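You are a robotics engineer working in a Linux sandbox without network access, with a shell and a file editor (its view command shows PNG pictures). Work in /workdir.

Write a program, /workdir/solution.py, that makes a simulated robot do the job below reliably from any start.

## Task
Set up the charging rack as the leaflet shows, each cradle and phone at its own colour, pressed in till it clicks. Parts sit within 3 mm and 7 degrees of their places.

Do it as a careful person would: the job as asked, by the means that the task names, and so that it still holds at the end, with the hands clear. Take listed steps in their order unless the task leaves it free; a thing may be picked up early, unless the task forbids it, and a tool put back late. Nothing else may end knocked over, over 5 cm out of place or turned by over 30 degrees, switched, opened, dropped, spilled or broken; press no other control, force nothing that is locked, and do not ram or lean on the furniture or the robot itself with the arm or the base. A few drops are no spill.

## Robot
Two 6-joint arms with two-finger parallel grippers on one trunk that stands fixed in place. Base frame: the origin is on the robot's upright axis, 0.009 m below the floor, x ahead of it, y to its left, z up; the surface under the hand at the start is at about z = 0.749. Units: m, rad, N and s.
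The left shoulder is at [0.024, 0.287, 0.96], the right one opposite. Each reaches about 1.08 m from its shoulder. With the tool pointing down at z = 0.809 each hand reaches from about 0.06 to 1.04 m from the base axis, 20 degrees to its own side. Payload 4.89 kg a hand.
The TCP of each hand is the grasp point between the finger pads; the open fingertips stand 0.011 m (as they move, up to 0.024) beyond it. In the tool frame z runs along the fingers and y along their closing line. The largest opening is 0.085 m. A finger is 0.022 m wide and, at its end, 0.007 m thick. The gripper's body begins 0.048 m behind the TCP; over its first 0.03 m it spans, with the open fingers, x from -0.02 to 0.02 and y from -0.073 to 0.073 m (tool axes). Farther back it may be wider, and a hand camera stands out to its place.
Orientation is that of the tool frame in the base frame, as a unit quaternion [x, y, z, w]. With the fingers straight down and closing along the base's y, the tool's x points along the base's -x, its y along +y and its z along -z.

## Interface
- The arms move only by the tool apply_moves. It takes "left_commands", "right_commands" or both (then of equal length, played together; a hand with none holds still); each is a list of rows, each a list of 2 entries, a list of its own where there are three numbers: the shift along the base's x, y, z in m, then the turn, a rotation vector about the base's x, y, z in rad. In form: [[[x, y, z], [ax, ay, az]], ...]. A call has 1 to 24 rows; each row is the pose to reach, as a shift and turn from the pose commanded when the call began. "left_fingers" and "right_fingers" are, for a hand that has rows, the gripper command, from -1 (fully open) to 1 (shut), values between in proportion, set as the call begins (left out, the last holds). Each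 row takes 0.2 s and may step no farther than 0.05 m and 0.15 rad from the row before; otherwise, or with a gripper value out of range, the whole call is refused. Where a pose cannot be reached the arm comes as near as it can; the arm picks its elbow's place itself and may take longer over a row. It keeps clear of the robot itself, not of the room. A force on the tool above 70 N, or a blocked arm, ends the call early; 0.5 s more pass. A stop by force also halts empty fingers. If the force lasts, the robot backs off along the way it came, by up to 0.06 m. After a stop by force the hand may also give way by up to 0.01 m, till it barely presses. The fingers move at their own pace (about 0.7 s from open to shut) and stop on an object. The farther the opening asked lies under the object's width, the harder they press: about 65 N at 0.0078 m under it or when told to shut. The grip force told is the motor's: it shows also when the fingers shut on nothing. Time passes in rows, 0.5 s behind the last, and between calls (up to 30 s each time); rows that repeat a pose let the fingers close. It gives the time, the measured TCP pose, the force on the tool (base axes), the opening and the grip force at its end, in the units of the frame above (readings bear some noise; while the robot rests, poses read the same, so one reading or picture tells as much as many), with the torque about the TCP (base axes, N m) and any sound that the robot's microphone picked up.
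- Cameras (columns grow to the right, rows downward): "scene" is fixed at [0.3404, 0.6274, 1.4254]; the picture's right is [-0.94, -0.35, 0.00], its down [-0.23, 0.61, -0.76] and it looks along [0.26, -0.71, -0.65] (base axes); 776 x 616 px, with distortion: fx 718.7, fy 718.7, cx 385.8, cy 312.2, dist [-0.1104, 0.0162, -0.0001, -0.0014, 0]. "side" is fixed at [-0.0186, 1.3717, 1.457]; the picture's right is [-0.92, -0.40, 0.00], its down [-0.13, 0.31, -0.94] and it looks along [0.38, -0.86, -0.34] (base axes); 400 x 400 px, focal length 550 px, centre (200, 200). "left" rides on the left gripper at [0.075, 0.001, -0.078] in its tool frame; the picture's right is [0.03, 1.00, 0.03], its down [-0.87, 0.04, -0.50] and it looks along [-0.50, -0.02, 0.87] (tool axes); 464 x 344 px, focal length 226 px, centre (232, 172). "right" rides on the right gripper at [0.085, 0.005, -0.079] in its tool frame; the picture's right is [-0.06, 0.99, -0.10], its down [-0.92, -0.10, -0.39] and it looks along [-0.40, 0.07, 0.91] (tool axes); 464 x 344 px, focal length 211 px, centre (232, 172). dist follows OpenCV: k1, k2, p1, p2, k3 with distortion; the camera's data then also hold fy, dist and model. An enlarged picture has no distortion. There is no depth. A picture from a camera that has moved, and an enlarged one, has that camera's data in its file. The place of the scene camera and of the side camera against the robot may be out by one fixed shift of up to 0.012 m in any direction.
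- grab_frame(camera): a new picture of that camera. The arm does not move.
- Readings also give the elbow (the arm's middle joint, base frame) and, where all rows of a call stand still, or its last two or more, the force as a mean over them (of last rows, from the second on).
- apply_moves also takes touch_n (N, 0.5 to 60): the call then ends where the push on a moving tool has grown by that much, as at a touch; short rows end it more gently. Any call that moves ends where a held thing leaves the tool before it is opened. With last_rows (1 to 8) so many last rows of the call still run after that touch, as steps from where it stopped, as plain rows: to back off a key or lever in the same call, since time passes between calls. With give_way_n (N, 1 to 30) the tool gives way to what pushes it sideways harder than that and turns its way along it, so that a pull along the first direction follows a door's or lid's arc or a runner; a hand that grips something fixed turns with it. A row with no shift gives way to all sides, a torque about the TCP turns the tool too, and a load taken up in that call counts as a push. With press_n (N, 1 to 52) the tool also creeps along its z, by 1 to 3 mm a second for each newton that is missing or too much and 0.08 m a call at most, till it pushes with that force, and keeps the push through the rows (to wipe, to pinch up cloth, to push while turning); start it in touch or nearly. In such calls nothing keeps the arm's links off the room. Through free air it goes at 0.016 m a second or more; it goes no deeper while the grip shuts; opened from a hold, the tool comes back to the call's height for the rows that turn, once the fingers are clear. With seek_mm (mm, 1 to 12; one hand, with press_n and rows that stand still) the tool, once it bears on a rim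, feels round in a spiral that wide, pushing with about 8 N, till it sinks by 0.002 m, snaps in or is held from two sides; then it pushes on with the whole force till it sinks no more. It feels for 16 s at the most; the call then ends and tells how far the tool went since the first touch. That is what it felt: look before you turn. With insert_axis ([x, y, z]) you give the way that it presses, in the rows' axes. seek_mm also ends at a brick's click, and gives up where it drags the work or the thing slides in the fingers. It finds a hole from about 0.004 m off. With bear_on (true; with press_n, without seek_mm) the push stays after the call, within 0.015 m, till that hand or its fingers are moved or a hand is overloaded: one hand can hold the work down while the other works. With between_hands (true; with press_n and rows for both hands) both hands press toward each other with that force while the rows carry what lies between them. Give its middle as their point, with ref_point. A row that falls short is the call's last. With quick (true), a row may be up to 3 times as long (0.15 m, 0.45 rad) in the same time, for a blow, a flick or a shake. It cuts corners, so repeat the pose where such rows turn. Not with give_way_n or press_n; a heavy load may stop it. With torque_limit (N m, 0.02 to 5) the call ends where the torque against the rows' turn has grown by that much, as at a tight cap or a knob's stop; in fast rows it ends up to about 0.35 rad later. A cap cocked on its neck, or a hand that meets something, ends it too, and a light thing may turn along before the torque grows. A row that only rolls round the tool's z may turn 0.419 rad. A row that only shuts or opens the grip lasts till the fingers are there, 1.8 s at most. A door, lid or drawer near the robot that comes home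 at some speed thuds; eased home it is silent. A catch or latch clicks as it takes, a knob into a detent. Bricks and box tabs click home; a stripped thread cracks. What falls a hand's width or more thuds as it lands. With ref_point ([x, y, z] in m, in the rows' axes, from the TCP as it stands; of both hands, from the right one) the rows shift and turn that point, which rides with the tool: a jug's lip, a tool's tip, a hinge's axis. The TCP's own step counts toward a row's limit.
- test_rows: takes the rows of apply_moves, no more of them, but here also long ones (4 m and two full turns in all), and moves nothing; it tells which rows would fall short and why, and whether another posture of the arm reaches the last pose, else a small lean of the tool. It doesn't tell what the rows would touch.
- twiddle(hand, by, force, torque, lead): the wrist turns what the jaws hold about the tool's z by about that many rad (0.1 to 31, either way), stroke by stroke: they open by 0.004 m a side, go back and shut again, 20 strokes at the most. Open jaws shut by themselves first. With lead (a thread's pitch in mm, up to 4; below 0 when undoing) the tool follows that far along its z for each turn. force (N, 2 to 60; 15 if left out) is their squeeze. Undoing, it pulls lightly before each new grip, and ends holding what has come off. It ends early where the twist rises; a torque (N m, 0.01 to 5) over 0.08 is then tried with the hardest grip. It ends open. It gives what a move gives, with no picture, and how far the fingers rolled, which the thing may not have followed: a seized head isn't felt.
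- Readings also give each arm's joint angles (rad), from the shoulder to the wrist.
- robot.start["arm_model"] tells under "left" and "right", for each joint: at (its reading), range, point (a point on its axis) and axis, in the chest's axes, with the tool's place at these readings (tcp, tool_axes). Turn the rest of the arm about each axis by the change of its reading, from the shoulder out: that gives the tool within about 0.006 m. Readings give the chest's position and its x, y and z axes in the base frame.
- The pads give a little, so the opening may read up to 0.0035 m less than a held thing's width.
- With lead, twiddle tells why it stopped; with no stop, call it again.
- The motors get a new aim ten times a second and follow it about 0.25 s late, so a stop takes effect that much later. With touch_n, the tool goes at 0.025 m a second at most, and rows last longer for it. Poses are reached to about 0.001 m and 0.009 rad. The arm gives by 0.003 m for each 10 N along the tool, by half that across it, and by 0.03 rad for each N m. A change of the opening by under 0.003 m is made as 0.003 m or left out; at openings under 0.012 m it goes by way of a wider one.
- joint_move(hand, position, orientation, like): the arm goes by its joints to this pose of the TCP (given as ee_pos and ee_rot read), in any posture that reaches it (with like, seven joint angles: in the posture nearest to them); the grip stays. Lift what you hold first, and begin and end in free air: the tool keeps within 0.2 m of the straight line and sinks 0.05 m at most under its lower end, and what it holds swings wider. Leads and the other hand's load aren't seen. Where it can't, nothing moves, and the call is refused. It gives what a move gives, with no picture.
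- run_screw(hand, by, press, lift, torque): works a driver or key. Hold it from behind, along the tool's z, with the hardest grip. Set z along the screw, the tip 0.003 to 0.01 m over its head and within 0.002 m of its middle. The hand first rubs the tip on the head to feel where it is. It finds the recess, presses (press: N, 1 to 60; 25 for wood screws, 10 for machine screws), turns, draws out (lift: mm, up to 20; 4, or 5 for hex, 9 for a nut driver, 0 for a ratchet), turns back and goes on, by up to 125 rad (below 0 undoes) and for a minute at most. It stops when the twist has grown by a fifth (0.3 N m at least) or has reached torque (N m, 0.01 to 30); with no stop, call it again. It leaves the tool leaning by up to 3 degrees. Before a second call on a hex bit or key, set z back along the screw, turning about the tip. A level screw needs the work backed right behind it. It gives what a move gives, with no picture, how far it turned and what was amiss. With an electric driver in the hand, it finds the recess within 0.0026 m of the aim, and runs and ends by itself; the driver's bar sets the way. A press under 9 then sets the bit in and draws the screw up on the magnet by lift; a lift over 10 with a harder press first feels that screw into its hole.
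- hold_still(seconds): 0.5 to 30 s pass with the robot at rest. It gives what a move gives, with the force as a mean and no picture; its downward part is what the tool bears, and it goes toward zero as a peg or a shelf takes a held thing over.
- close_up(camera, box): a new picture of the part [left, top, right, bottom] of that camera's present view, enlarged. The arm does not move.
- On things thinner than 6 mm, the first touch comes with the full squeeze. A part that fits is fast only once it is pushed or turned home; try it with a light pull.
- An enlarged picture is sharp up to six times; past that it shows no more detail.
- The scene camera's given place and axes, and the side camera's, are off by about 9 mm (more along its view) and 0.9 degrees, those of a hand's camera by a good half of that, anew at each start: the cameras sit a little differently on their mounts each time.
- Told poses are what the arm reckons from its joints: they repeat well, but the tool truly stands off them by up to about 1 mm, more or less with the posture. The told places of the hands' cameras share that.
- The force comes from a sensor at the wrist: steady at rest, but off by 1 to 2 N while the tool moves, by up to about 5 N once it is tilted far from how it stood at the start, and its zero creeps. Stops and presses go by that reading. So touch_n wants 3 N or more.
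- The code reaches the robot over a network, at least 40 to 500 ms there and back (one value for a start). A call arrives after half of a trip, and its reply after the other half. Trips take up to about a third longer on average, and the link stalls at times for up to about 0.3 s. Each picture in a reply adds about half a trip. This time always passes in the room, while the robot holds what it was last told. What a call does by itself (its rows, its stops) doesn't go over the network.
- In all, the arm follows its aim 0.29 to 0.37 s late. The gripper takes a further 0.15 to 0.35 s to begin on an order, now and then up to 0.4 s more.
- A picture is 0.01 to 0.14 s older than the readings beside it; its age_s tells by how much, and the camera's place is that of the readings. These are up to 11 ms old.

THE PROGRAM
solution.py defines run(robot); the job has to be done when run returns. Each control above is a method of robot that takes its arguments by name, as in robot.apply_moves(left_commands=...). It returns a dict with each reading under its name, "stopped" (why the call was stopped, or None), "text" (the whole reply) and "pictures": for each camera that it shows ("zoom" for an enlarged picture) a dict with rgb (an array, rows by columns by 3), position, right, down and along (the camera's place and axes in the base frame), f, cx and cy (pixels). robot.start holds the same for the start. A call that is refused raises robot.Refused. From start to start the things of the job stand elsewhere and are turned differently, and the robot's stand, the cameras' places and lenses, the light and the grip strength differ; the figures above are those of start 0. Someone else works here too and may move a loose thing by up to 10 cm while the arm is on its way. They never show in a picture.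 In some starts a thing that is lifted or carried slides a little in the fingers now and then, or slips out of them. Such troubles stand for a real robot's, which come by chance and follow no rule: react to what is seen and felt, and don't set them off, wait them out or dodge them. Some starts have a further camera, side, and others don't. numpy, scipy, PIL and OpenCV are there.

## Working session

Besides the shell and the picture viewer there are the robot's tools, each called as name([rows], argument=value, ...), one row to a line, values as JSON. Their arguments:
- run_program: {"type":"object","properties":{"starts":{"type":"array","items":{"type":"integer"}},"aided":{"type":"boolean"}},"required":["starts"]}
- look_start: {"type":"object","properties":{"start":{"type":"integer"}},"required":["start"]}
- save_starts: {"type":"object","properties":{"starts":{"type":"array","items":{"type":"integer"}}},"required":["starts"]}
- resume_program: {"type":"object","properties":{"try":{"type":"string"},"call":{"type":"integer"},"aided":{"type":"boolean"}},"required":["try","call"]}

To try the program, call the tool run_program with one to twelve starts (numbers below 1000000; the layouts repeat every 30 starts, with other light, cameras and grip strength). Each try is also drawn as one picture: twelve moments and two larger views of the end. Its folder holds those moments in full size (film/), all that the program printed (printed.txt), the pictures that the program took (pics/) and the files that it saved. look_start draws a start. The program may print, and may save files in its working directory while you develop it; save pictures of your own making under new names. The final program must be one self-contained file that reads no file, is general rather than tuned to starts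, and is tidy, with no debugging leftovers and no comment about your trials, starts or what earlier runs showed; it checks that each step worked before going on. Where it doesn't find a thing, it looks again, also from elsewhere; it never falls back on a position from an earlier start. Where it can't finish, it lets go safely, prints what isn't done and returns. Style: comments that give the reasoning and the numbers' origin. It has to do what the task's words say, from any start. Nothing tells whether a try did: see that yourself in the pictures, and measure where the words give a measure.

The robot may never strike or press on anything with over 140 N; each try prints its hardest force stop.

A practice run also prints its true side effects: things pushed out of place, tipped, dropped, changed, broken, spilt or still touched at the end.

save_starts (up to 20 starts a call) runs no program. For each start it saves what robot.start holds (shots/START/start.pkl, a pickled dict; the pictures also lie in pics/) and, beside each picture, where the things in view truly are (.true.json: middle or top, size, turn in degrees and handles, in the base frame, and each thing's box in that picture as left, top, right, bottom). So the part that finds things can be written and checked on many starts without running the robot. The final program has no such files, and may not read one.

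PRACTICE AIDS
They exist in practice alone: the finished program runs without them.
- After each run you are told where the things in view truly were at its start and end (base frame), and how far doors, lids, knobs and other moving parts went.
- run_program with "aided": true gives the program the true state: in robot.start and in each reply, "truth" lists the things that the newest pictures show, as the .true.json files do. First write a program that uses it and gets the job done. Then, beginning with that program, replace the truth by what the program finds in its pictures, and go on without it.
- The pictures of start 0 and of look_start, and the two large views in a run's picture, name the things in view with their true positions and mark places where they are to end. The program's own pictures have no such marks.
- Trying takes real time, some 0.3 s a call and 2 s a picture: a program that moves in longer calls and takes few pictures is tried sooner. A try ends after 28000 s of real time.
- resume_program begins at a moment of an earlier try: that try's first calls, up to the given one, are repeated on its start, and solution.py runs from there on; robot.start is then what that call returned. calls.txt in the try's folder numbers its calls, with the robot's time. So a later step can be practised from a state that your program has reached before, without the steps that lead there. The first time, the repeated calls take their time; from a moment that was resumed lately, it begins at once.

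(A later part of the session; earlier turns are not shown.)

```bash
cd /workdir && sed -n 1,330p src/h_job.py
```

```text
# ----------------------------------------------------------------------------------- the job

# Where a camera looks at the labels from, in the rack's axes, for its calibration: the eye, how far
# aside it aims, and the hand's yaw. Yawing shows the camera's offset across the tool, leaning its
# offset along the tool, and shifting along the rack its own turn.
CALIBRATION_VIEWS = [
    ((-0.08, 0, 0.32), 0, 0), ((0, 0.06, 0.28), 0, -1.3), ((-0.06, 0.14, 0.27), 0, 0),
    ((-0.06, 0.07, 0.28), 0.07, 0), ((-0.17, 0, 0.22), 0, 0), ((-0.02, 0, 0.22), 0, 0),
    ((-0.06, -0.07, 0.28), -0.07, 0), ((-0.06, -0.14, 0.27), 0, 0), ((0, -0.06, 0.28), 0, 1.3)]
# A part that meets its seat's rim is measured and tried again: once at the same spot, then round
# it, in steps of the 0.0012 m from which a seat catches it.
RETRIES = 0.0012 * np.array([(0, 0), (0, 0), (0, 1), (1, 0), (0, -1), (-1, 0), (1, 1), (-1, -1),
                             (1, -1), (-1, 1), (0, 2), (0, -2), (2, 0), (-2, 0)])
# The most push on a part while it is held. A cradle has little of the pads on it and would slide,
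# so it is pressed home with the fingertips; a divider only has to reach the bottom of its slot.
PUSH_IN_GRIP = {'cradle': 8, 'divider': 8, 'phone': 26}
MOST_TROUBLES = 8  # after so many, a part is given up


class Job:
    """The two arms, what is known about the kit, and the steps of the work."""

    def __init__(self, robot):
        self.left, self.right = Arm(robot, 'left'), Arm(robot, 'right')
        self.left.partner, self.right.partner = self.right, self.left
        self.rack = None
        self.mat = None    # the rack's pose when first seen, which tells where the mat lies
        self.parts = []
        self.grasp = None  # of the part in work

    @property
    def safe_height(self):
        """For the TCP: the fingertips then pass 0.04 m over a seated phone."""
        return (TABLE_GUESS if self.mat is None else self.mat[2, 3]) + 0.22

    @property
    def meeting_point(self):
        """For hand-overs: over the free mat before the rack, with the hands above the phones."""
        return transform(self.mat, (-0.15, 0, 0.19))

    def fixtures(self):
        """Boxes for the table, the mat (0.003 m thick), the leaflet that leans behind it, and the
        clips. The two tops count as 0.002 m lower, so that fingertips may go right down to them."""
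        scale = self.rack.scale
        boxes = [(make_pose((0, 0, -0.105)), (1, 1, 0.1)),
                 (make_pose((-0.075 * scale, 0, -0.012)), (0.152 * scale, 0.295 * scale, 0.01)),
                 (make_pose((0.27, 0, 0.15), turn([0, 0.6, 0])), (0.02, 0.3, 0.2))]
        for kind, (pitch, apart, half) in CLIPS.items():
            for index, end in itertools.product(range(COUNT[kind]), (-1, 1)):
                offset = ((index - (COUNT[kind] - 1) / 2) * pitch, end * apart, half[2])
                boxes.append((make_pose(scale * np.add(ROWS[kind], offset)), scale * np.array(half)))
        return [(self.mat @ pose, np.array(half)) for pose, half in boxes]

    def others(self, part):
        return [other for other in self.parts if other is not part and other.pose is not None]

    def obstacles(self, part):
        return self.fixtures + [other.box for other in [self.rack] + self.others(part)]

    def match(self, part, views, screen_up=False):
        return Match(part, views, self.rack, self.others(part), self.mat, screen_up)

    def park(self, arm):
        """Out of the other arm's way: in front of its own shoulder, well above the table."""
        rest = make_pose([0.38, 0.33 * arm.side, TABLE_GUESS + 0.3], TOOL_DOWN)
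        if norm(arm.tool[:3, 3] - rest[:3, 3]) > 0.01:
            arm.travel(rest, self.safe_height)

    def aim(self, arm, target, eye, yaw):
        # Three rows of rest let the arm settle; a picture is up to 0.14 s older than its pose.
        end = arm.viewing_pose(target, eye, yaw)
        arm.travel(end, min(self.safe_height, end[2, 3]), rest=3)

    # -- finding the rack

    def spot_rack(self):
        """A first, rough place of the rack. Each view from 0.4 m up covers 0.5 x 0.7 m, and
        together they take in all that both arms reach."""
        for arm in (self.right, self.left):
            self.park(arm.partner)
            for x, y in ((0.66, 0), (0.8, -0.15), (0.8, 0.15), (0.5, 0.15), (0.5, -0.15),
                         (0.66, 0.3 * arm.side)):
                target = np.array([x, y, TABLE_GUESS + RACK_SIZE[2]])
                self.aim(arm, target, target + (-0.12, 0, 0.4), 0)
                view = arm.picture(box_corners(make_pose(target), (0.25, 0.35, 0)))
                row = find_label_row(view, target)
                if row:
                    return Rack(*row)
        raise Trouble('the rack is nowhere to be seen')

    def calibrate_camera(self, arm, rough):
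        """Calibrate a hand's camera, if need be from other heights; gives the rack as it sees it."""
        self.park(arm.partner)
        middle, axes = rough.labels[2], rough.pose[:3, :3]
        for rise in (0, 0.04, -0.02):
            sightings = []
            for eye, aside, yaw in CALIBRATION_VIEWS:
                self.aim(arm, middle + aside * axes[:, 1], middle + axes @ eye + rise * UP,
                         rough.yaw + yaw)
                view = arm.picture(box_corners(make_pose(middle, axes), (0.05, 0.14, 0)))
                row = find_label_row(view, middle)
                found = Rack(*row).measure(view) if row else {}
                if len(found) >= 3:
                    sightings.append((view, Rack(*row), found))
            rack = calibrate(arm, sightings)
            if rack:
                return rack
        raise Trouble('the %s camera does not see the labels well' % arm.name)

    def prepare(self):
        self.rack = self.calibrate_camera(self.right, self.spot_rack())
        self.mat = self.rack.pose.copy()
        self.calibrate_camera(self.left, self.rack)

    def follow_rack(self, *views):
        """Bring the rack and what sits in it up to date, from the first view that shows enough."""
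        seen = any(self.rack.track(view) for view in views)
        debug('  UNTRACKED' * (not seen))
        for part in self.parts:
            if part.place is not None:
                part.pose = self.rack.seat(part.kind, part.place)
        return seen

    def find_rack_again(self):
        """Look at the labels from the front, where nothing in the rack hides them."""
        for arm, aside in ((self.right, 0), (self.left, 0.06), (self.right, -0.06)):
            middle, axes = self.rack.labels[2], self.rack.pose[:3, :3]
            self.park(arm.partner)
            arm.grip(FULL_OPENING)
            self.aim(arm, middle, middle + axes @ (-0.16, aside, 0.32), self.rack.yaw)
            view = arm.picture(box_corners(make_pose(middle), (0.1, 0.22, 0)))
            row = find_label_row(view, middle)
            if row and abs(row[1] / PITCH - self.rack.scale) < 0.02:
                self.rack = Rack(row[0], self.rack.scale * PITCH)
            if self.follow_rack(view):
                return

    # -- finding the parts

    def look_round(self, centre, height, half=(0.08, 0.16)):
        """Seven views of a patch of the mat from a ring above it, by the arm on that side."""
        aside = transform(inv(self.mat), centre)[1]
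        at_end = abs(aside) > 0.12
        arm = self.left if (aside if at_end else centre[1]) > 0 else self.right
        self.park(arm.partner)
        arm.grip(FULL_OPENING)
        # The picture's long side goes along the rows, which run fore and aft at the mat's ends.
        yaw = np.arctan2(self.mat[1, 0], self.mat[0, 0]) + at_end * arm.side * np.pi / 2
        axes = turn(yaw * UP)
        space = box_corners(make_pose(centre + height / 2 * UP, axes), (*half, height / 2))
        views = []
        for angle in np.arange(7) * 2 * np.pi / 7:
            ring = axes @ (0.09 * np.cos(angle), 0.13 * np.sin(angle), 0)
            eye = centre + ring + axes @ (-0.04, 0, 0.31 + height / 3)
            self.aim(arm, centre + 0.3 * ring + 0.6 * height * UP, eye, yaw)
            views.append(arm.picture(space))
        return views

    def take_stock(self):
        """Find the parts that stand in their rows. Any others count as lost."""
        for kind, row in ROWS.items():
            centre = self.rack.point(row)
            views = self.look_round(centre, PART_SIZE[kind][2])
            parts = [Part(kind, None if kind == 'divider' else index, self.rack.scale)
                     for index in range(COUNT[kind])]
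            self.parts += parts
            for part in parts:
                _, part.pose = self.match(part, views).search(centre, standing=True)
            # Once more, now that it is known which of them hide each other.
            for part in parts:
                match = self.match(part, views)
                score, pose = match.settle(part.pose, part.pose, STANDING)
                part.pose = match.way_round(pose) if score > FOUND[kind] else None
                part.last_seen = centre
                debug('  stock', part, '%.2f' % score)

    def review(self, part, views):
        """Check that a part is still where it is thought to be; if not, it counts as lost."""
        match = self.match(part, views)
        score, pose = match.refine(part.pose, TUMBLED / 2)
        distance, angle = distance_and_angle(pose, part.pose)
        debug('  review', part, part.place, '%.2f %.1f %.1f' % (score, distance * 1000, np.degrees(angle)))
        clear = score > FOUND[part.kind]
        if part.place is not None:
            # Between the phones, only a strip of a seated divider shows. The limits are the
            # task's 0.003 m, with 0.002 m for the fit, and its 7 degrees.
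            if score < FOUND[part.kind] / 3.5 or clear and (distance > 0.005 or angle > 0.12):
                part.troubles += 1
                part.lose()
        elif not clear:
            part.lose()
        elif distance > 0.002 or angle > 0.05:
            _, part.pose = match.at_rest(pose)

    def seek(self, part, views, centre):
        """Search some views for a lost part, which may stand, lean or lie."""
        guesses = [self.match(part, views).search(centre, standing)[1] for standing in (True, False)]
        if part.kind == 'phone':
            guesses.append(self.match(part, views, screen_up=True).search(centre, standing=False)[1])
        fits = []
        for guess in guesses:
            part.pose = guess
            part.pose = self.match(part, views).way_round(guess)
            fits.append(self.match(part, views).at_rest(part.pose))
        score, pose = max(fits, key=lambda fit: fit[0])
        part.pose = pose
        part.pose = self.match(part, views).way_round(pose) if score > FOUND[part.kind] else None
        debug('  search', part, '%.2f' % score, pose[:3, 3] * 1000, part.pose is not None and part.pose[2, :3] * 100)

    def survey(self, centre, seated_too=False):
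        """Look round a spot: check the loose parts there and seek the lost ones. Phones are sought
        first, since their screens could pass for dividers."""
        centre = np.append(centre[:2], self.mat[2, 3])
        views = self.look_round(centre, 0.08, (0.12, 0.18))
        self.follow_rack(*views)
        for part in self.parts:
            near = part.pose is not None and norm(part.pose[:2, 3] - centre[:2]) < 0.14
            if near and (part.place is None or seated_too and not part.latched):
                self.review(part, views)
        for part in reversed(self.parts):
            if part.pose is None:
                self.seek(part, views, centre)

    def find_lost_parts(self):
        """Look for each where it was last, then at the three rows and behind the rack. It takes two
        rounds, since looking for one can show that another is gone."""
        for part in self.parts * 2:
            if part.pose is None and part.troubles < MOST_TROUBLES:
                for centre in [part.last_seen, *transform(self.mat, [*ROWS.values(), (0.05, 0, 0)])]:
                    self.survey(centre)
                    if part.pose is not None:
                        break
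                else:
                    part.troubles = MOST_TROUBLES

    # -- choosing the next part

    def free_seat(self, part):
        """The index of the seat that a part can go to now, or None."""
        taken = {(other.kind, other.place) for other in self.parts}
        if part.kind == 'phone' and ('cradle', part.colour) not in taken:
            return None
        loose = [other.box for other in self.others(part) if other.place is None]
        for index in range(COUNT[part.kind]) if part.colour is None else [part.colour]:
            seat = self.rack.seat(part.kind, index)
            way_in = [seat, shifted(seat, HOVER * UP)]
            if (part.kind, index) not in taken and part.room(way_in, loose) > 0.002:
                return index
        return None

    def goals(self, part):
        """Cradles and dividers fit either way round."""
        seat = self.rack.seat(part.kind, self.free_seat(part))
        return [seat] if part.kind == 'phone' else [seat, seat @ make_pose(0, turn(np.pi * UP))]

    def grasps(self, part, pose, goals):
        """The arm on the side of the part's row is preferred."""
        arms = (self.left, self.right) if part.kind == 'divider' else (self.right, self.left)
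        return grasps_for(part, pose, goals, arms, self.obstacles(part))

    def first_stop(self, grasp):
        """Where the tool takes a part: over its seat or, without a goal, to the other hand."""
        if grasp.goal is None:
            return self.showing_poses(grasp)[0]
        return shifted(grasp.goal @ grasp.hold, HOVER * UP)

    def choose(self, kind):
        """The grasp for the next part of a kind, or None. What lies on the rack goes first, and
        what lies under another part last. Within each group, hand-overs come last. The rack is
        filled from the right, which keeps each seat in view, unless that takes a poor grasp."""
        waiting = [part for part in self.parts
                   if part.kind == kind and part.place is None and part.pose is not None
                   and part.troubles < MOST_TROUBLES and self.free_seat(part) is not None]
        on_rack = [part for part in waiting if part.room([part.pose], [self.rack.box]) < 0.01]
        uncovered = [part for part in waiting
                     if part.room([shifted(part.pose, 0.008 * UP)], self.obstacles(part)) > -0.002]
        for parts, straight in itertools.product((on_rack, uncovered, waiting), (True, False)):
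            grasps = [grasp for part in parts if part.pose[2, 2] > 0.7 or not straight
                      for grasp in self.grasps(part, part.pose, self.goals(part) if straight else [])]
            first = min(map(self.free_seat, parts), default=None)
            for grasp in grasps:
                grasp.cost += 1.2 * (self.free_seat(grasp.part) != first)
                # Chance keeps a grasp that fails from being tried over and over.
                grasp.cost += max(grasp.part.troubles - 1, 0) * RANDOM.uniform(0, 2)
            for grasp in sorted(grasps, key=lambda grasp: grasp.cost):
                grasp.route = carry_route(grasp, self.first_stop(grasp), self.obstacles(grasp.part))
                if grasp.route:
                    return grasp
        return None

    # -- picking and carrying

    def look_again(self):
        """Make sure, from just above it, that the part is still where it was. One view can favour a
        place beside the true one, so it counts for less each time that the part is found anew."""
        arm, part = self.grasp.arm, self.grasp.part
        match = self.match(part, [arm.picture(box_corners(part.pose, part.half + 0.012))])
        score, pose = match.settle(part.pose, part.pose, TUMBLED / 6)
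        rival, _ = match.refine(part.pose, STANDING * (2, 5, 1, 1, 1, 1))
        debug('  again %.2f %.2f' % (score, rival), (inv(part.pose) @ pose)[:3, 3] * 1000)
        if score < max(FOUND[part.kind] / 2, rival - 0.15 * (1 + part.troubles)):
            raise Trouble('it has been moved')
        part.pose = pose

    def pick(self):
        """Hover with the fingertips just clear of the part, look, go down by feel and grip."""
        grasp = self.grasp
        arm, part, opening = grasp.arm, grasp.part, grasp.opening(grasp.play)
        tool = part.pose @ grasp.hold
        out = way_out(tool)
        clear = ((box_corners(*part.box) - transform(tool, (0, 0, tip_reach(opening)))) @ out).max()
        above = shifted(tool, (clear + 0.015) * out)
        self.park(arm.partner)
        arm.grip(opening)
        arm.travel(above, self.safe_height, rest=2)
        self.look_again()
        tool = part.pose @ grasp.hold
        arm.move(shifted(tool, (clear + 0.01) * out))
        if grasp.pinching:  # it would slip away under fingertips that are not right down beside it
            arm.feel(shifted(tool, -0.005 * out), 4)
        else:
            arm.feel(tool, 4, step=0.005)
        debug('  short %.1f' % ((arm.tool[:3, 3] - tool[:3, 3]) @ out * 1000))
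        if (arm.tool[:3, 3] - tool[:3, 3]) @ out < 0.002:
            grasp.close()
        if not grasp.holding:
            arm.grip(opening)
            arm.back_off(above[:3, 3] - arm.tool[:3, 3])
            raise Trouble('the fingers did not get round it')
```

```bash
cd /workdir && sed -n 330,630p src/h_job.py
```

```text
            raise Trouble('the fingers did not get round it')
        grasp.hold = inv(part.pose) @ shifted(tool, (arm.tool[:3, 3] - tool[:3, 3]) @ out * out)

    def carry(self, end, planned=None):
        grasp = self.grasp
        grasp.part.pose = grasp.held_pose
        route = carry_route(grasp, end, self.obstacles(grasp.part)) or planned
        if not route:
            raise Trouble('there is no free way for it')
        grasp.arm.move(*route, pace=0.8)

    def measure_hold(self, views):
        """Correct the hold from views of the held part."""
        grasp, part = self.grasp, self.grasp.part
        if not grasp.holding:
            raise Trouble('it slipped out of the fingers')
        part.pose = grasp.held_pose
        match = self.match(part, views)
        score, pose = match.refine(part.pose, grasp.spread)
        debug('  held %.2f' % score, (inv(part.pose) @ pose)[:3, 3] * 1000, np.degrees(turn_between(np.eye(4), inv(part.pose) @ pose)))
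        if score < FOUND[part.kind] / 2:
            raise Trouble('it is not seen in the fingers')
        part.pose = match.way_round(pose)
        debug('  merit', 'FLIPPED' if distance_and_angle(pose, part.pose)[1] > 1 else '')
        grasp.hold = inv(part.pose) @ grasp.arm.tool

    # -- passing a part from hand to hand

    def showing_poses(self, grasp):
        """Tool poses that hold the part out to the other hand, 60 degrees from the vertical, and
        turn it so that each side comes into view."""
        axes = turn([-grasp.arm.side * np.pi / 3, 0, 0]) @ TOOL_DOWN
        roll = grasp.arm.posture(make_pose(self.meeting_point, axes)).roll
        turned = axes @ turn((roll + np.linspace(-1.7, 1.7, 4)[:, None]) * UP)
        return make_pose(self.meeting_point - turned @ inv(grasp.hold)[:3, 3], turned)

    def inspect(self):
        """Measure the hold by showing the part to the free hand's camera. The holding hand's own
        camera adds the side that faces its palm."""
        grasp, centre = self.grasp, self.meeting_point
        arm, watcher = grasp.arm, grasp.arm.partner
        self.aim(watcher, centre, centre + (0, 0.26 * watcher.side, 0.14), 0)
        tools, views = [], []
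        for pose in self.showing_poses(grasp):
            arm.move(pose, rest=3)
            tools.append(arm.tool)
            views.append(watcher.picture(box_corners(grasp.held_pose, grasp.part.half + 0.02)))
        for tool, view in zip(tools, views):
            view.carry(arm.tool @ inv(tool))
        self.measure_hold(views + [arm.picture(box_corners(grasp.held_pose, grasp.part.half + 0.02))])

    def hand_over(self, taken):
        """The giving hand opens only once the other one reads the part's width."""
        given, taker = self.grasp, taken.arm
        given.arm.move(meeting_pose(self.meeting_point, given, taken) @ given.hold, pace=0.8)
        tool = given.held_pose @ taken.hold
        taker.grip(taken.opening(TAKING_PLAY))
        taker.move(shifted(tool, -0.12 * tool[:3, 2]), shifted(tool, -0.05 * tool[:3, 2]))
        if not taker.feel(tool, 7, step=0.005):
            taken.close()
        if taken.holding:
            self.grasp = taken
        leaving = given if self.grasp is taken else taken
        leaving.release(-0.12 * leaving.arm.tool[:3, 2])
        if leaving is taken:
            raise Trouble('the other hand did not get hold of it')

    def regrasp(self):
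        """Pass the part from hand to hand till one of them holds it as its seat requires."""
        part = self.grasp.part
        finals = [grasp for goal in self.goals(part) for grasp in self.grasps(part, goal, [goal])]
        finals = sorted((grasp for grasp in finals if grasp.axis == 0), key=lambda grasp: grasp.cost)
        for _ in range(6):  # the longest chains have four
            self.inspect()
            self.hand_over(next_grasp(self.meeting_point, self.grasp, finals))
            if self.grasp.goal is not None:
                return
        raise Trouble('it cannot be turned the right way up')

    # -- seating a part

    def watch(self):
        """A view of the held part by the free hand. A part slides along the pads, so the best eye
        looks along their closing line, with the part's corners and three labels in sight."""
        grasp = self.grasp
        watcher, closing = grasp.arm.partner, grasp.arm.tool[:3, 1]
        corners = box_corners(grasp.held_pose, grasp.part.half)
        labels = self.rack.labels + 0.001 * UP
        target = (2 * corners.mean(0) + labels[2]) / 3
        boxes = self.obstacles(grasp.part) + grasp.arm.standing_boxes

        def merit(tool):
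            eye = (tool @ watcher.mount)[:3, 3]
            corners_seen = (first_hit(eye, corners, boxes) > 1).mean()
            labels_seen = (first_hit(eye, labels, boxes) > 1).mean()
            room = clearance(tool[None], watcher.boxes(watcher.opening), boxes)[0]
            return (2 * corners_seen + 2 * min(labels_seen, 0.6) + abs(unit(eye - target) @ closing)
                    - 20 * shortfall(room, 0.03))

        ways = [turn((self.rack.yaw - watcher.side * bearing) * UP) @ (-np.cos(rise), 0, np.sin(rise))
                for bearing in np.radians([75, 55, 35]) for rise in np.radians([35, 45, 55])]
        tools = [watcher.viewing_pose(target, target + 0.28 * way, self.rack.yaw) for way in ways]
        watcher.travel(max(tools, key=merit), self.safe_height, rest=3)
        nearest = labels[np.argsort(norm(labels - corners.mean(0), axis=1))[:3]]
        return watcher.picture(np.vstack([
            box_corners(grasp.held_pose, grasp.part.half + 0.015),
            box_corners(make_pose(nearest.mean(0), self.rack.pose[:3, :3]), (0.015, 0.07, 0))]))

    def measure_over_seat(self):
        """Measure the rack and the held part in the same two views, one from each hand. Tells
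        whether the part is the right way round."""
        grasp = self.grasp
        side_view = self.watch()
        own_view = grasp.arm.picture(np.vstack([box_corners(grasp.held_pose, grasp.part.half + 0.01),
                                                box_corners(*self.rack.box)]))
        self.follow_rack(own_view, side_view)
        for view in (own_view, side_view):
            self.rack.anchor(view)
        self.measure_hold([side_view, own_view])
        return distance_and_angle(grasp.held_pose, grasp.goal)[1] < 0.35

    def bring_over_seat(self):
        """Carry the part over its seat and measure it there. If it is not held as the seat requires,
        which may show only then, it goes from hand to hand first."""
        for _ in range(6):
            grasp = self.grasp
            self.park(grasp.arm.partner)
            self.carry(self.first_stop(grasp), grasp.route)
            if grasp.goal is None:
                self.regrasp()
            elif self.measure_over_seat():
                return
            else:
                grasp.goal = grasp.route = None
        raise Trouble('it is not clear which way round it is')

    def lower_into_seat(self, index, offset):
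        """Lower the part by feel. Gives how far it still stands proud if it got 0.003 m past the
        seat's rim; else it is lifted again."""
        grasp = self.grasp
        arm, part = grasp.arm, grasp.part
        depth = part.scale * (POCKET_DEPTH if part.kind == 'phone' else BAY_DEPTH)
        seats = self.rack.seat(part.kind, index) @ make_pose((*offset, 0)) @ part.flips
        seated = seats[norm(turn_between(grasp.goal, seats), axis=1).argmin()] @ grasp.hold
        arm.sounds.clear()
        # The second, short move takes out what the first one fell short by.
        arm.move(shifted(seated, (depth + 0.008) * UP))
        arm.move(shifted(seated, (depth + 0.003) * UP))
        arm.feel(shifted(seated, -0.003 * UP), 7)
        proud = arm.tool[2, 3] - seated[2, 3]
        debug('  proud %.1f' % (proud * 1000), arm.sounds)
        if arm.clicked or grasp.holding and proud < depth - 0.003:
            return proud
        arm.move(shifted(arm.tool, 0.02 * UP))
        return None

    def insert(self):
        """Put the held part in its seat, let it go, and see to it that it clicks."""
        index = self.free_seat(self.grasp.part)
        self.bring_over_seat()
        grasp = self.grasp
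        arm, part = grasp.arm, grasp.part
        for offset in RETRIES:
            proud = self.lower_into_seat(index, offset)
            if proud is not None or not self.measure_over_seat():
                break
        if proud is None:
            raise Trouble('it does not go into its seat')
        arm.press(PUSH_IN_GRIP[part.kind], proud + 0.001)
        part.pose, part.place = self.rack.seat(part.kind, index), index
        grasp.release((GRIP_DEPTH[part.kind] + 0.012) * UP)
        if part.clicks and not arm.clicked:
            self.press_home(arm, part)
        part.latched = arm.clicked

    def press_home(self, arm, part):
        """Press on the middle of a part's top with the fingertips till it clicks. That takes up to
        49 N, and the sensor may be 5 N out. Where the hand has to lean, it is the tips' lower corner
        that goes in the middle."""
        opening = 0.012 if part.kind == 'cradle' else 0  # a tip on each side of a cradle's pocket
        top, obstacles, tools = transform(part.pose, part.half * UP), self.obstacles(part), []
        for closing, tilt in itertools.product((part.pose[:3, 0], -part.pose[:3, 0]), TILTS):
            fingers = turn(tilt * closing) @ -UP
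            across = np.cross(closing, fingers)
            tips = top + HALF_PAD * np.sign(across[2].round(3)) * across
            tools.append(make_pose(tips - tip_reach(opening) * fingers,
                                   np.column_stack([across, closing, fingers])))
        tools = np.array(tools)
        cost = (strain(arm, tools, obstacles) + 8 * tools[:, 2, 2]
                + 0.2 * norm(turn_between(arm.tool, tools), axis=1))
        cost[clearance(tools, arm.boxes(opening), obstacles) < LEAST_GAP] = np.inf
        if np.isinf(cost).all():
            raise Trouble('it is out of reach for pressing')
        tool = tools[cost.argmin()]
        arm.grip(opening)
        for force in (56, 60, 60):
            swings = distance_and_angle(tool, arm.tool)[1] > 0.6
            arm.travel(shifted(tool, 0.012 * UP), self.safe_height if swings else 0)
            arm.feel(shifted(tool, -0.003 * UP), 5)
            debug('  touch %.1f' % ((arm.tool[2, 3] - tool[2, 3]) * 1000), 'tilt', tool[2, 2])
            arm.press(force, 0.007)
            arm.back_off(0.02 * UP)
            if arm.clicked:
                return

    # -- the whole job

    def set_down(self):
        """Stand or lay the held part on the freest spot of the mat before the rack."""
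        grasp = self.grasp
        arm, part = grasp.arm, grasp.part
        poses = np.array([self.mat @ make_pose((x, y, np.abs(axes[2]) @ part.half), axes)
                          for axes in QUARTER_TURNS
                          for x in (-0.12, -0.15) for y in np.linspace(-0.12, 0.12, 25)])
        tools, obstacles = poses @ grasp.hold, self.obstacles(part)
        # The first two obstacles are the table and the mat, which it is meant to touch.
        room = clearance(tools, grasp.load + grasp.hand(RELEASE_PLAY), obstacles[2:])
        cost = strain(arm, tools, obstacles) + norm(turn_between(arm.tool, tools), axis=1) - 60 * room
        tool = tools[cost.argmin()]
        self.park(arm.partner)
        self.carry(shifted(tool, HOVER * UP))
        arm.feel(shifted(tool, -0.005 * UP), 4)

    def let_go(self):
        """After a trouble: free the hands, and forget where the part in work is."""
        grasp = self.grasp
        arm, part = grasp.arm, grasp.part
        if grasp.holding:
            try:
                self.set_down()
            except Trouble:
                if grasp.holding:  # lower it on the spot, then
                    arm.feel(shifted(arm.tool, (self.mat[2, 3] - arm.tool[2, 3]) * UP), 5, step=0.003)
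        if part.place is None:
            if arm.opening < grasp.width + WIDTH_SLACK:  # it was in the fingers up to here
                part.pose = grasp.held_pose
            part.lose()
        self.grasp = None
        if grasp.holding:
            grasp.release(0.04 * way_out(arm.tool))
        self.park(arm.partner)
        self.park(arm)

    def fit_next_part(self):
        """One part more, in the leaflet's order; tells whether there was one to fit."""
        if self.grasp:
            self.let_go()
            self.find_rack_again()
        self.find_lost_parts()
        self.grasp = next(filter(None, map(self.choose, COUNT)), None)
        if not self.grasp:
            return False
        part = self.grasp.part
        debug(self.grasp.arm.robot.last['t'], self.grasp.part, self.grasp.arm.name, 'cost %.1f axis %d' % (self.grasp.cost, self.grasp.axis), self.grasp.hold[:3, 2], 'HANDOVER' * (self.grasp.goal is None))
        self.pick()
        self.insert()
        self.grasp = None
        # What gave no click is checked by eye; the dividers when all are in, and again at the end.
        last = all(other.place is not None for other in self.parts if other.kind == part.kind)
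        if not part.done or last and part.kind != 'cradle':
            self.survey(self.rack.pose[:3, 3], seated_too=True)
        return True

    def work(self):
        """Fit part after part. After a trouble, the hands are freed and the part is found anew."""
        self.prepare()
        self.take_stock()
        for _ in range(4 * MOST_TROUBLES):
            try:
                while self.fit_next_part():
                    pass
                return
            except Trouble as trouble:
                debug('  TROUBLE', trouble)
                print('Trouble with the %s: %s' % (self.grasp.part if self.grasp else 'arms', trouble))
                if self.grasp:
                    self.grasp.part.troubles += 1
        raise Trouble('too much went wrong')

    def finish(self):
        """Leave with the hands empty and clear, and tell what is not done."""
        if self.grasp:
            with contextlib.suppress(Trouble):
                self.let_go()
        for arm in (self.left, self.right):
            with contextlib.suppress(Trouble):
                self.park(arm)
        for part in self.parts:
            if not part.done:
                print('Not done: the %s' % part)


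def run(robot):
    job = Job(robot)
    try:
        job.work()
    except Trouble as trouble:
        print('The rack is not set up: %s' % trouble)
    job.finish()
```

```bash
cd /workdir && cat lab.py dev_run.py mk.sh mkd.sh mkresume.py b.sh; echo ------; cat t17.py; echo -----; cat t22.py; echo ----; cat t38.py; echo ----; cat t39.py; ls runs | tail -40
```

```text
import pickle,glob,numpy as np,cv2,types,sys
from montage import montage
def build():
    src=''.join(open(f).read() for f in sorted(glob.glob('/workdir/src/*.py')))+open('/workdir/dev_common.py').read()
    open('/workdir/tmp/built.py','w').write(src)
    m=types.ModuleType('S'); exec(compile(src,'/workdir/tmp/built.py','exec'),m.__dict__); return m
S=build()
np.set_printoptions(precision=3,suppress=True,linewidth=200)
class FakeRobot:
    def __init__(s,start): s.start=start
def loadlog(d):
    L=pickle.load(open(d+'/log.pkl','rb'))
    r=FakeRobot(L['start'])
    arms={n:S.Arm(r,n) for n in ('left','right')}
    arms['left'].partner,arms['right'].partner=arms['right'],arms['left']
    for n in arms:
        if L.get('err'): arms[n].mount_error=L['err'][n]
    views=[]
    for e in L['log']:
        if e['cam'] not in arms: continue
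        a=arms[e['cam']]
        for b in arms.values(): b.reading=e['reading']
        v=S.View(a,e['pic']); v.tag=e['tag']; v.truth=e['truth']; v.extra=e['extra']; v.reading=e['reading']; views.append(v)
    rack=None
    if L.get('rack'):
        rack=S.Rack(np.eye(4),0.048*L['rack'][1]); rack.pose=L['rack'][0]
        for a in arms.values():
            if 'colours' in L: a.white,a.hues=L['colours'][a.name]; continue
            mine=[v for v in views if v.arm is a]
            for v in mine: v.zoom=abs(v.focal-a.lens['f'])>1
            F=[rack.measure(v) for v in mine if v.tag=='cal' and v.zoom]
            a.white=np.median([x[2] for f in F for x in f.values()],0)
            a.hues=S.chroma(np.array([np.median([f[b][1]/f[b][2] for f in F if b in f],0) for b in range(5)]))
            def teal(vs):
                px=np.concatenate([v.rgb[::4,::4].reshape(-1,3) for v in vs]); return np.median(px[(px[:,1:].min(1)>1.3*px[:,0])&(px[:,1]>40)],0)
            full=[v for v in mine if not v.zoom]
            if full:   # old logs: give whole frames the close-ups' cast
                g=teal([v for v in mine if v.zoom])/teal(full)
                for v in full: v.rgb=v.rgb*np.float32(g/g[1])
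    return L,arms,views,rack
def layout(d):
    from util import load
    s=int(d.split('start')[1])
    L,arms,views,rack=loadlog(d)
    st,T=load(s)
    return L,arms,views,rack,S.true_parts(T,rack.scale)
DIRS=sorted(glob.glob('runs/010_start*'),key=lambda d:int(d.split('start')[1]))+['runs/009_start3']
def bgr(v,g=260): return np.uint8(np.clip(v.balanced,0,None)**0.75*g*0.9).clip(0,255)[...,::-1].copy() if 0 else np.uint8(np.clip(np.clip(v.balanced,0,None)**0.75*g*0.9,0,255))[...,::-1].copy()
def draw(v,parts,k=2,cols=None):
    im=cv2.resize(bgr(v),None,fx=k,fy=k,interpolation=cv2.INTER_CUBIC)
    for i,p in enumerate(parts):
        m,r,a,b=p.edges; ray=m-S.transform(np.linalg.inv(p.pose),v.pose[:3,3])
        on=(ray*a).sum(1)*(ray*b).sum(1)<0; o=S.unit(np.cross(r,ray)); o*=np.sign((o*(a+b)).sum(1))[:,None]
        for q,w in zip((m+p.bevel*o)[on],r[on]):
            e=(v.project(S.transform(p.pose,[q-w/4,q+w/4]))+0.5)*k-0.5
            if np.abs(e).max()<5000: cv2.line(im,tuple(np.int32(e[0]*16)),tuple(np.int32(e[1]*16)),cols[i] if cols else (0,255,255),1,cv2.LINE_AA,4)
    return im
def drawbox(im,v,box,k,col=(0,255,255)):
    c=(v.project(S.box_corners(*box))+0.5)*k-0.5
    if np.abs(c).max()>5000: return
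    for i in range(8):
        for b in (1,2,4):
            if not i&b: cv2.line(im,tuple(np.int32(c[i]*16)),tuple(np.int32(c[i|b]*16)),col,1,cv2.LINE_AA,4)
def state(L,arms,rack,v):
    """a Job as it stood at a logged view"""
    j=S.Job(FakeRobot(L['start'])); j.left,j.right=arms['left'],arms['right']; e=v.extra
    j.mat=rack.pose.copy(); j.rack=S.Rack(np.eye(4),0.048*rack.scale); j.rack.pose=e['rack'].copy()
    j.parts=[S.Part(k,c,rack.scale,p) for k,c,p in e['parts']]
    for p,x in zip(j.parts,e['places']): p.place=x; p.latched=x is not None and p.kind!='divider'
    for a in arms.values(): a.reading=v.reading
    if e['arm']: j.grasp=S.Grasp(j.parts[e['part']],arms[e['arm']],e['hold'])
    return j
def sheet(ims,n=4,size=(464,344),f='tmp/a.png'):
    ims=[cv2.resize(i,size,interpolation=cv2.INTER_AREA) for i in ims]; ims+=[ims[0]*0]*(-len(ims)%n)
    cv2.imwrite(f,np.vstack([np.hstack(ims[i:i+n]) for i in range(0,len(ims),n)]))
import inspect as _inspect
def _hook(job, spy):
    pic = Arm.picture
    def picture(self, points):
        spy.tag = '/'.join(f.function for f in _inspect.stack(0)[1:3])
        g = job.grasp
        spy.extra = job.rack and dict(part=g and job.parts.index(g.part), parts=[(p.kind, p.colour, p.pose) for p in job.parts], places=[p.place for p in job.parts], rack=job.rack.pose, hold=g and g.hold, arm=g and g.arm.name, centre=np.mean(points, 0))
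        return pic(self, points)
    Arm.picture = picture
def verdict(job, spy):
    spy.tag = 'scene'; spy.grab_frame(camera='scene')
    if spy.truth:
        bad = []
        for t in spy.truth:
            c, k = t['name'].split()
            seats = [job.rack.seat(k, i) for i in (range(6) if c == 'grey' else [NAMES.index(c)])]
            s = min(seats, key=lambda s: norm(s[:3, 3] - t['centre'])); d = norm(s[:3, 3] - t['centre'])
            y = np.degrees(wrap(np.radians(t['yaw']) - np.arctan2(s[1, 0], s[0, 0]))); y = y if k == 'phone' else (y + 90) % 180 - 90
            if d > 0.003 or abs(y) > 5 or t['tilt'] > 4: bad.append((t['name'], round(d * 1000, 1), round(y), t['tilt']))
        print('VERDICT', len(spy.truth), bad)
def run(robot, make=None):
    spy = Spy(robot); job = (make or Job)(spy); job.spy = spy; t0 = time.time(); _hook(job, spy)
    try:
        try: job.work()
        except Trouble as e: print('FATAL', e); debug(traceback.format_exc())
        job.finish(); verdict(job, spy)
    except Exception:
        debug(traceback.format_exc()); print('EXC', traceback.format_exc()[-300:])
    debug('real', time.time() - t0)
    spy.save(err={a.name: a.mount_error for a in (job.left, job.right)}, rack=job.rack and (job.mat, job.rack.scale), colours={a.name: (a.white, a.hues) for a in (job.left, job.right)})
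#!/bin/sh
# usage: mk.sh [dev files]  -> solution.py   (without a dev file, the debug lines are left out)
cd /workdir
if [ -n "$1" ]; then cat src/*.py dev_common.py "$@" > solution.py; else cat src/*.py | grep -v '^ *debug(' > solution.py; fi
python3 -c "import ast;ast.parse(open('solution.py').read())"
#!/bin/sh
./mk.sh "$@" && sed -i "s/^                print('Trouble with the/                ('Trouble with the/" solution.py
# usage: mkresume.py run:time ...  -> dev_state.py with the job's state at the first look_again after each time; prints the call to resume at
import pickle,sys,base64,zlib,numpy as np
states=[]
for a in sys.argv[1:]:
    d,t=a.split(':'); L=pickle.load(open('runs/'+d+'/log.pkl','rb')); t=float(t)
    e=[e for e in L['log'] if e['reading']['t']>t][0]
    k=max(i for i,(n,kw,r) in enumerate(L['calls']) if n=='apply_moves' and r['t']<=t+0.01); r=L['calls'][k][2]
    st={x:L['start'][x] for x in ('arm_model','chest position','left_ee_pos','left_ee_rot','right_ee_pos','right_ee_rot')}
    st['pictures']={c:{**L['start']['pictures'][c],'rgb':0*L['start']['pictures'][c]['rgb']} for c in ('left','right')}
    states.append(dict(start=st,extra=e['extra'],err=L['err'],rack=L['rack'],colours=L['colours'],key=np.r_[r['left_ee_pos'],r['right_ee_pos']])); print(d,'call',k+1,r['t'])
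open('dev_state.py','w').write('import base64,zlib\nSTATES=pickle.loads(zlib.decompress(base64.b64decode(%r)))\n'%base64.b64encode(zlib.compress(pickle.dumps(states)))+'''
class Resumed(Job):
    def __init__(self, spy):
        now = spy.start; s = min(STATES, key=lambda s: norm(s['key'] - np.r_[now['left_ee_pos'], now['right_ee_pos']])); e = s['extra']
        spy.start = {**now, **s['start']}; super().__init__(spy)
        for a in (self.left, self.right): a.reading = now; a.mount_error = s['err'][a.name]; a.white, a.hues = s['colours'][a.name]
        self.mat, scale = s['rack']; self.rack = Rack(np.eye(4), PITCH * scale); self.rack.pose = e['rack']
        self.parts = [Part(k, c, scale, p) for k, c, p in e['parts']]
        for p, x in zip(self.parts, e['places']): p.place = x; p.latched = x is not None and p.kind != 'divider'; p.last_seen = e['centre']
    def prepare(self): pass
    def take_stock(self): pass
_run = run
def run(robot): _run(robot, MAKE)
MAKE = Resumed
''')
#!/bin/sh
python3 brief.py -a "$@" | grep -v '^$' | grep -v 'a[01] ag.../... h... pr-\?[012]\.[0-9]!\? P[0-9]*!\?\( to-\?... P[0-9]*!\)\?\( STOP.*thing lef\)\?$' | sed 's/the held thing left the tool//; s/stopped in row//g; s/ re:.\.[3-9][0-9]//g; s/TROUBLE induced://; s/TROUBLE/T:/g; s/the fingers did not get round it/NOGRIP/; s/ real \([0-9]*\).*/ real \1/' | sed 's/ re:d\.[12][0-9]//g; s/(right hand)//g; s/(left hand)//g; s/: the held thing le[ft th]*//g' | cut -c1-${W:-200}
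------
# offline: take_stock on logged surveys, then plan the whole job
from lab import *
import time
np.set_printoptions(precision=1,suppress=True,linewidth=250)
def mkjob(L,arms,rack):
    j=S.Job(FakeRobot(L["start"])); j.left,j.right=arms['left'],arms['right']; j.rack=rack; j.mat=rack.pose.copy(); return j
def job(d):
    L,arms,views,rack,truth=layout(d); j=mkjob(L,arms,rack); S._out.clear(); t0=time.time()
    it=iter(('cradle','divider','phone'))
    def lr(*a): k=next(it); return [v for v in views if v.tag==k]
    j.look_round=lr; j.take_stock(); out=[]
    for p,o in zip(j.parts,S._out):
        if p.pose is None: out.append('LOST '+o); continue
        t=min([t for t in truth if (t.kind,t.colour)==(p.kind,p.colour)],key=lambda t:S.distance_and_angle(t.pose,p.pose)[0])
        dd,a=S.distance_and_angle(t.pose,p.pose)
        if dd>0.002 or p.pose[2,2]<0.99 or (a>0.05 if p.kind=='phone' else min(a,np.pi-a)>0.05): out.append('BAD %.1f %.0f %s'%(dd*1000,np.degrees(a),o))
    sc=np.array([float(o.split('[')[0].split()[-1]) for o in S._out])
    t1=time.time(); seq=[]; mg=sc
    if 0: mer=[np.sort(np.array(o.split('[')[1].strip(']').split(),float))[::-1] if '[' in o else np.zeros(4) for o in S._out]
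    if 0: mg=np.array([m[0]-m[1 if i>10 else 2] for i,m in enumerate(mer)]); t1=time.time(); seq=[]
    while True:
        g=next(filter(None,map(j.choose,S.ROWS)),None)
        if not g: break
        p=g.part; i=j.free_seat(p); p.place=i; p.pose=rack.seat(p.kind,i); seq.append('%s%d%s%.0f'%(g.arm.name[0],i,'H' if g.goal is None else 'e' if g.axis else ':',g.cost))
    return d[9:],'%.0f %.0f'%(t1-t0,time.time()-t1),[round(100*x.min()) for x in np.split(sc,[5,11])],[round(x.min()) for x in np.split(mg,[5,11])],len(seq),' '.join(seq),out
if __name__=='__main__':
    cv2.setNumThreads(1)
    from multiprocessing import Pool
    with Pool(2) as P:
        for r in P.imap(job,DIRS[1::3]): print(*r,flush=True)
-----
# held-fit variants against truth: error of (part - seat) in seat axes
from lab import *
np.set_printoptions(precision=2,suppress=True,linewidth=250)
inv=np.linalg.inv
def align(r,w):
    f=r.measure(w)
    if f: w.carry(S.make_pose(np.mean([r.labels[b]-x[0] for b,x in f.items()],0)))
def job(d):
    L,arms,views,rack=loadlog(d); out=[]
    for i,v in enumerate(views):
        if v.tag=='look_round/survey' and sum(p is not None for p in v.extra['places'])>=12: break
        if v.tag!='watch/insert': continue
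        o=views[i+1]; e=v.extra
        parts=[S.Part(k,c,rack.scale,p) for k,c,p in e['parts']]; p=parts[e['part']]; arm=arms[e['arm']]; arm.reading=v.reading
        g=S.Grasp(p,arm,e['hold']); guess=arm.tool@inv(g.hold)
        def near(T,x):
            c=[t for t in T or [] if t['name'].split()[1]==p.kind and np.linalg.norm(t['centre']-x)<0.02]
            return np.array(c[0]['centre']) if c else None
        now=near(v.truth+o.truth,guess[:3,3]); nxt=[w for w in views[i+2:] if w.extra['places'][e['part']] is not None]
        if now is None or not nxt: continue
        idx=nxt[0].extra['places'][e['part']]; r=S.Rack(np.eye(4),0.048*rack.scale); r.pose=e['rack'].copy()
        later=[x for x in (near(w.truth,r.seat(p.kind,idx)[:3,3]) for w in nxt[:4]) if x is not None]
        if not later: continue
        true=(now-later[0])@r.seat(p.kind,idx)[:3,:3]; res=[]; keep=[(w.told.copy(),w.hands) for w in (v,o)]
        for var in VARS:
            for w,k in zip((v,o),keep): w.told,w.hands=k
            r.pose=e['rack'].copy(); any(r.track(w) for w in (o,v)); S.VIEW_OFF=0.0004
            if var>=1: align(r,v); align(r,o)
            if var==2: S.VIEW_OFF=0.0002
            p.pose=guess; m=S.Match(p,[v,o],[r]+[q for q in parts if q is not p and q.pose is not None]); sp=g.spread
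            if var==3: sp=np.maximum(sp,[0.0006]*3+[0]*3)
            sc,pose=m.refine(guess,sp); res.append((inv(r.seat(p.kind,idx))@pose)[:3,3]-true)
        out.append((d[-2:],v.reading['t'],p.kind,g.axis,np.array(res)*1000))
    return out
VARS=(0,1,2,3)
if __name__=='__main__':
    cv2.setNumThreads(1)
    from multiprocessing import Pool
    with Pool(2) as P: R=sum(P.map(job,sorted(glob.glob(sys.argv[1]))),[])
    pickle.dump(R,open('tmp/t22.pkl','wb'))
    for k in S.ROWS:
      for ax in (0,1):
        A=np.array([r[4] for r in R if r[2]==k and r[3]==ax])
        if len(A):
          for j,var in enumerate(VARS): print(k,ax,len(A),var,'mean',A[:,j].mean(0),'rms',np.sqrt((A[:,j]**2).mean(0)),'max',np.abs(A[:,j]).max(0))
----
# pinched parts at their first inspection: score with the old hold and with the hold moved by the overshoot
from lab import *
from numpy.linalg import inv
for d in ['019_start65','018_start94','018_start99','019_start134']:
    L,arms,views,rack=loadlog('runs/'+d)
    for i,v in enumerate(views):
        if v.tag.startswith('inspect') and views[i-1].tag.startswith('look_again') and views[i+3].tag.startswith('inspect'):
            V=views[i:i+4]; T=[]
            for w in V: j=state(L,arms,rack,w); T.append(j.grasp.arm.tool)
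            g=j.grasp
            if not g.pinching: continue
            for w,t in zip(V,T): w.carry(T[-1]@inv(t))
            out=[]
            for dz in (0,0.004):
                g.part.pose=g.arm.tool@inv(g.hold@S.make_pose(dz*S.UP)); m=j.match(g.part,V); s,p=m.refine(g.part.pose,g.spread)
                out.append('%.2f %s'%(s,((inv(g.arm.tool)@p)[:3,3]*1000).round(1)))
            print(d,v.reading['t'],g.part.kind,*out,(inv(g.hold)[:3,3]*1000).round(1))
----
# every logged search: free fit against a fit laid level on the mat, with the truth
from lab import *
from numpy.linalg import inv,norm
def one(d):
    L,arms,views,rack=loadlog(d); out=[]
    idx=[i for i,v in enumerate(views) if v.tag=='look_round/survey'][::7]
    for i in idx:
        V=views[i:i+7]
        if i+7>=len(views): continue
        j=state(L,arms,rack,views[i+7])
        for k,p in enumerate(j.parts):
            q=V[0].extra['parts'][k][2]
            if p.pose is None or p.place is not None or (q is not None and np.abs(q-p.pose).max()<0.002): continue
            T=[t for v in V for t in v.truth if t['name'].split()[1]==p.kind]; t=min(T,key=lambda t:norm(t['centre']-p.pose[:3,3]))
            m=j.match(p,V); s,pose=m.settle(p.pose,p.pose,S.TUMBLED)
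            ax=np.abs(pose[2,:3]).argmax(); up=np.sign(pose[2,ax])*pose[:3,ax]; u=np.arange(3)==ax
            lv=S.make_pose((*pose[:2,3],j.mat[2,3]+p.half[ax]),S.turn(np.cross(up,S.UP))@pose[:3,:3])
            s2,lv=m.refine(lv,np.append(np.where(u,0.001,0.003),np.where(u,0.06,0.001)))
            e1,e2=(1000*norm(x[:3,3]-t['centre']) for x in (pose,lv)); tilt=np.degrees(np.arccos(up[2]))
            if tilt>2 or e1>2.5 or s2<s-.03: out.append('%s %4.0f %s ax%d tilt %2.0f true %3d h%4.1f  free %.2f e%.1f  level %+.2f e%.1f'%(d[5:],V[0].reading['t'],p.kind[0],ax,tilt,t['tilt'],1000*(t['centre'][2]-j.mat[2,3]-p.half[ax]),s,e1,s2-s,e2))
    return out
if __name__=='__main__':
    cv2.setNumThreads(1)
    from multiprocessing import Pool
    with Pool(2) as P:
        for r in P.imap(one,sorted(glob.glob('runs/019_*'))+['runs/018_start94','runs/018_start99','runs/015_start74']):
            for l in r: print(l,flush=True)
014_start44
014_start45
014_start47
014_start49
015_start62
015_start65
015_start66
015_start67
015_start69
015_start71
015_start73
015_start74
015_start76
015_start78
016_start71
017_start71
018_start105
018_start107
018_start90
018_start91
018_start92
018_start93
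018_start94
018_start95
018_start96
018_start97
018_start98
018_start99
019_start130
019_start131
019_start132
019_start133
019_start134
019_start139
019_start62
019_start65
019_start76
019_start78
020_start65
021_start65
```

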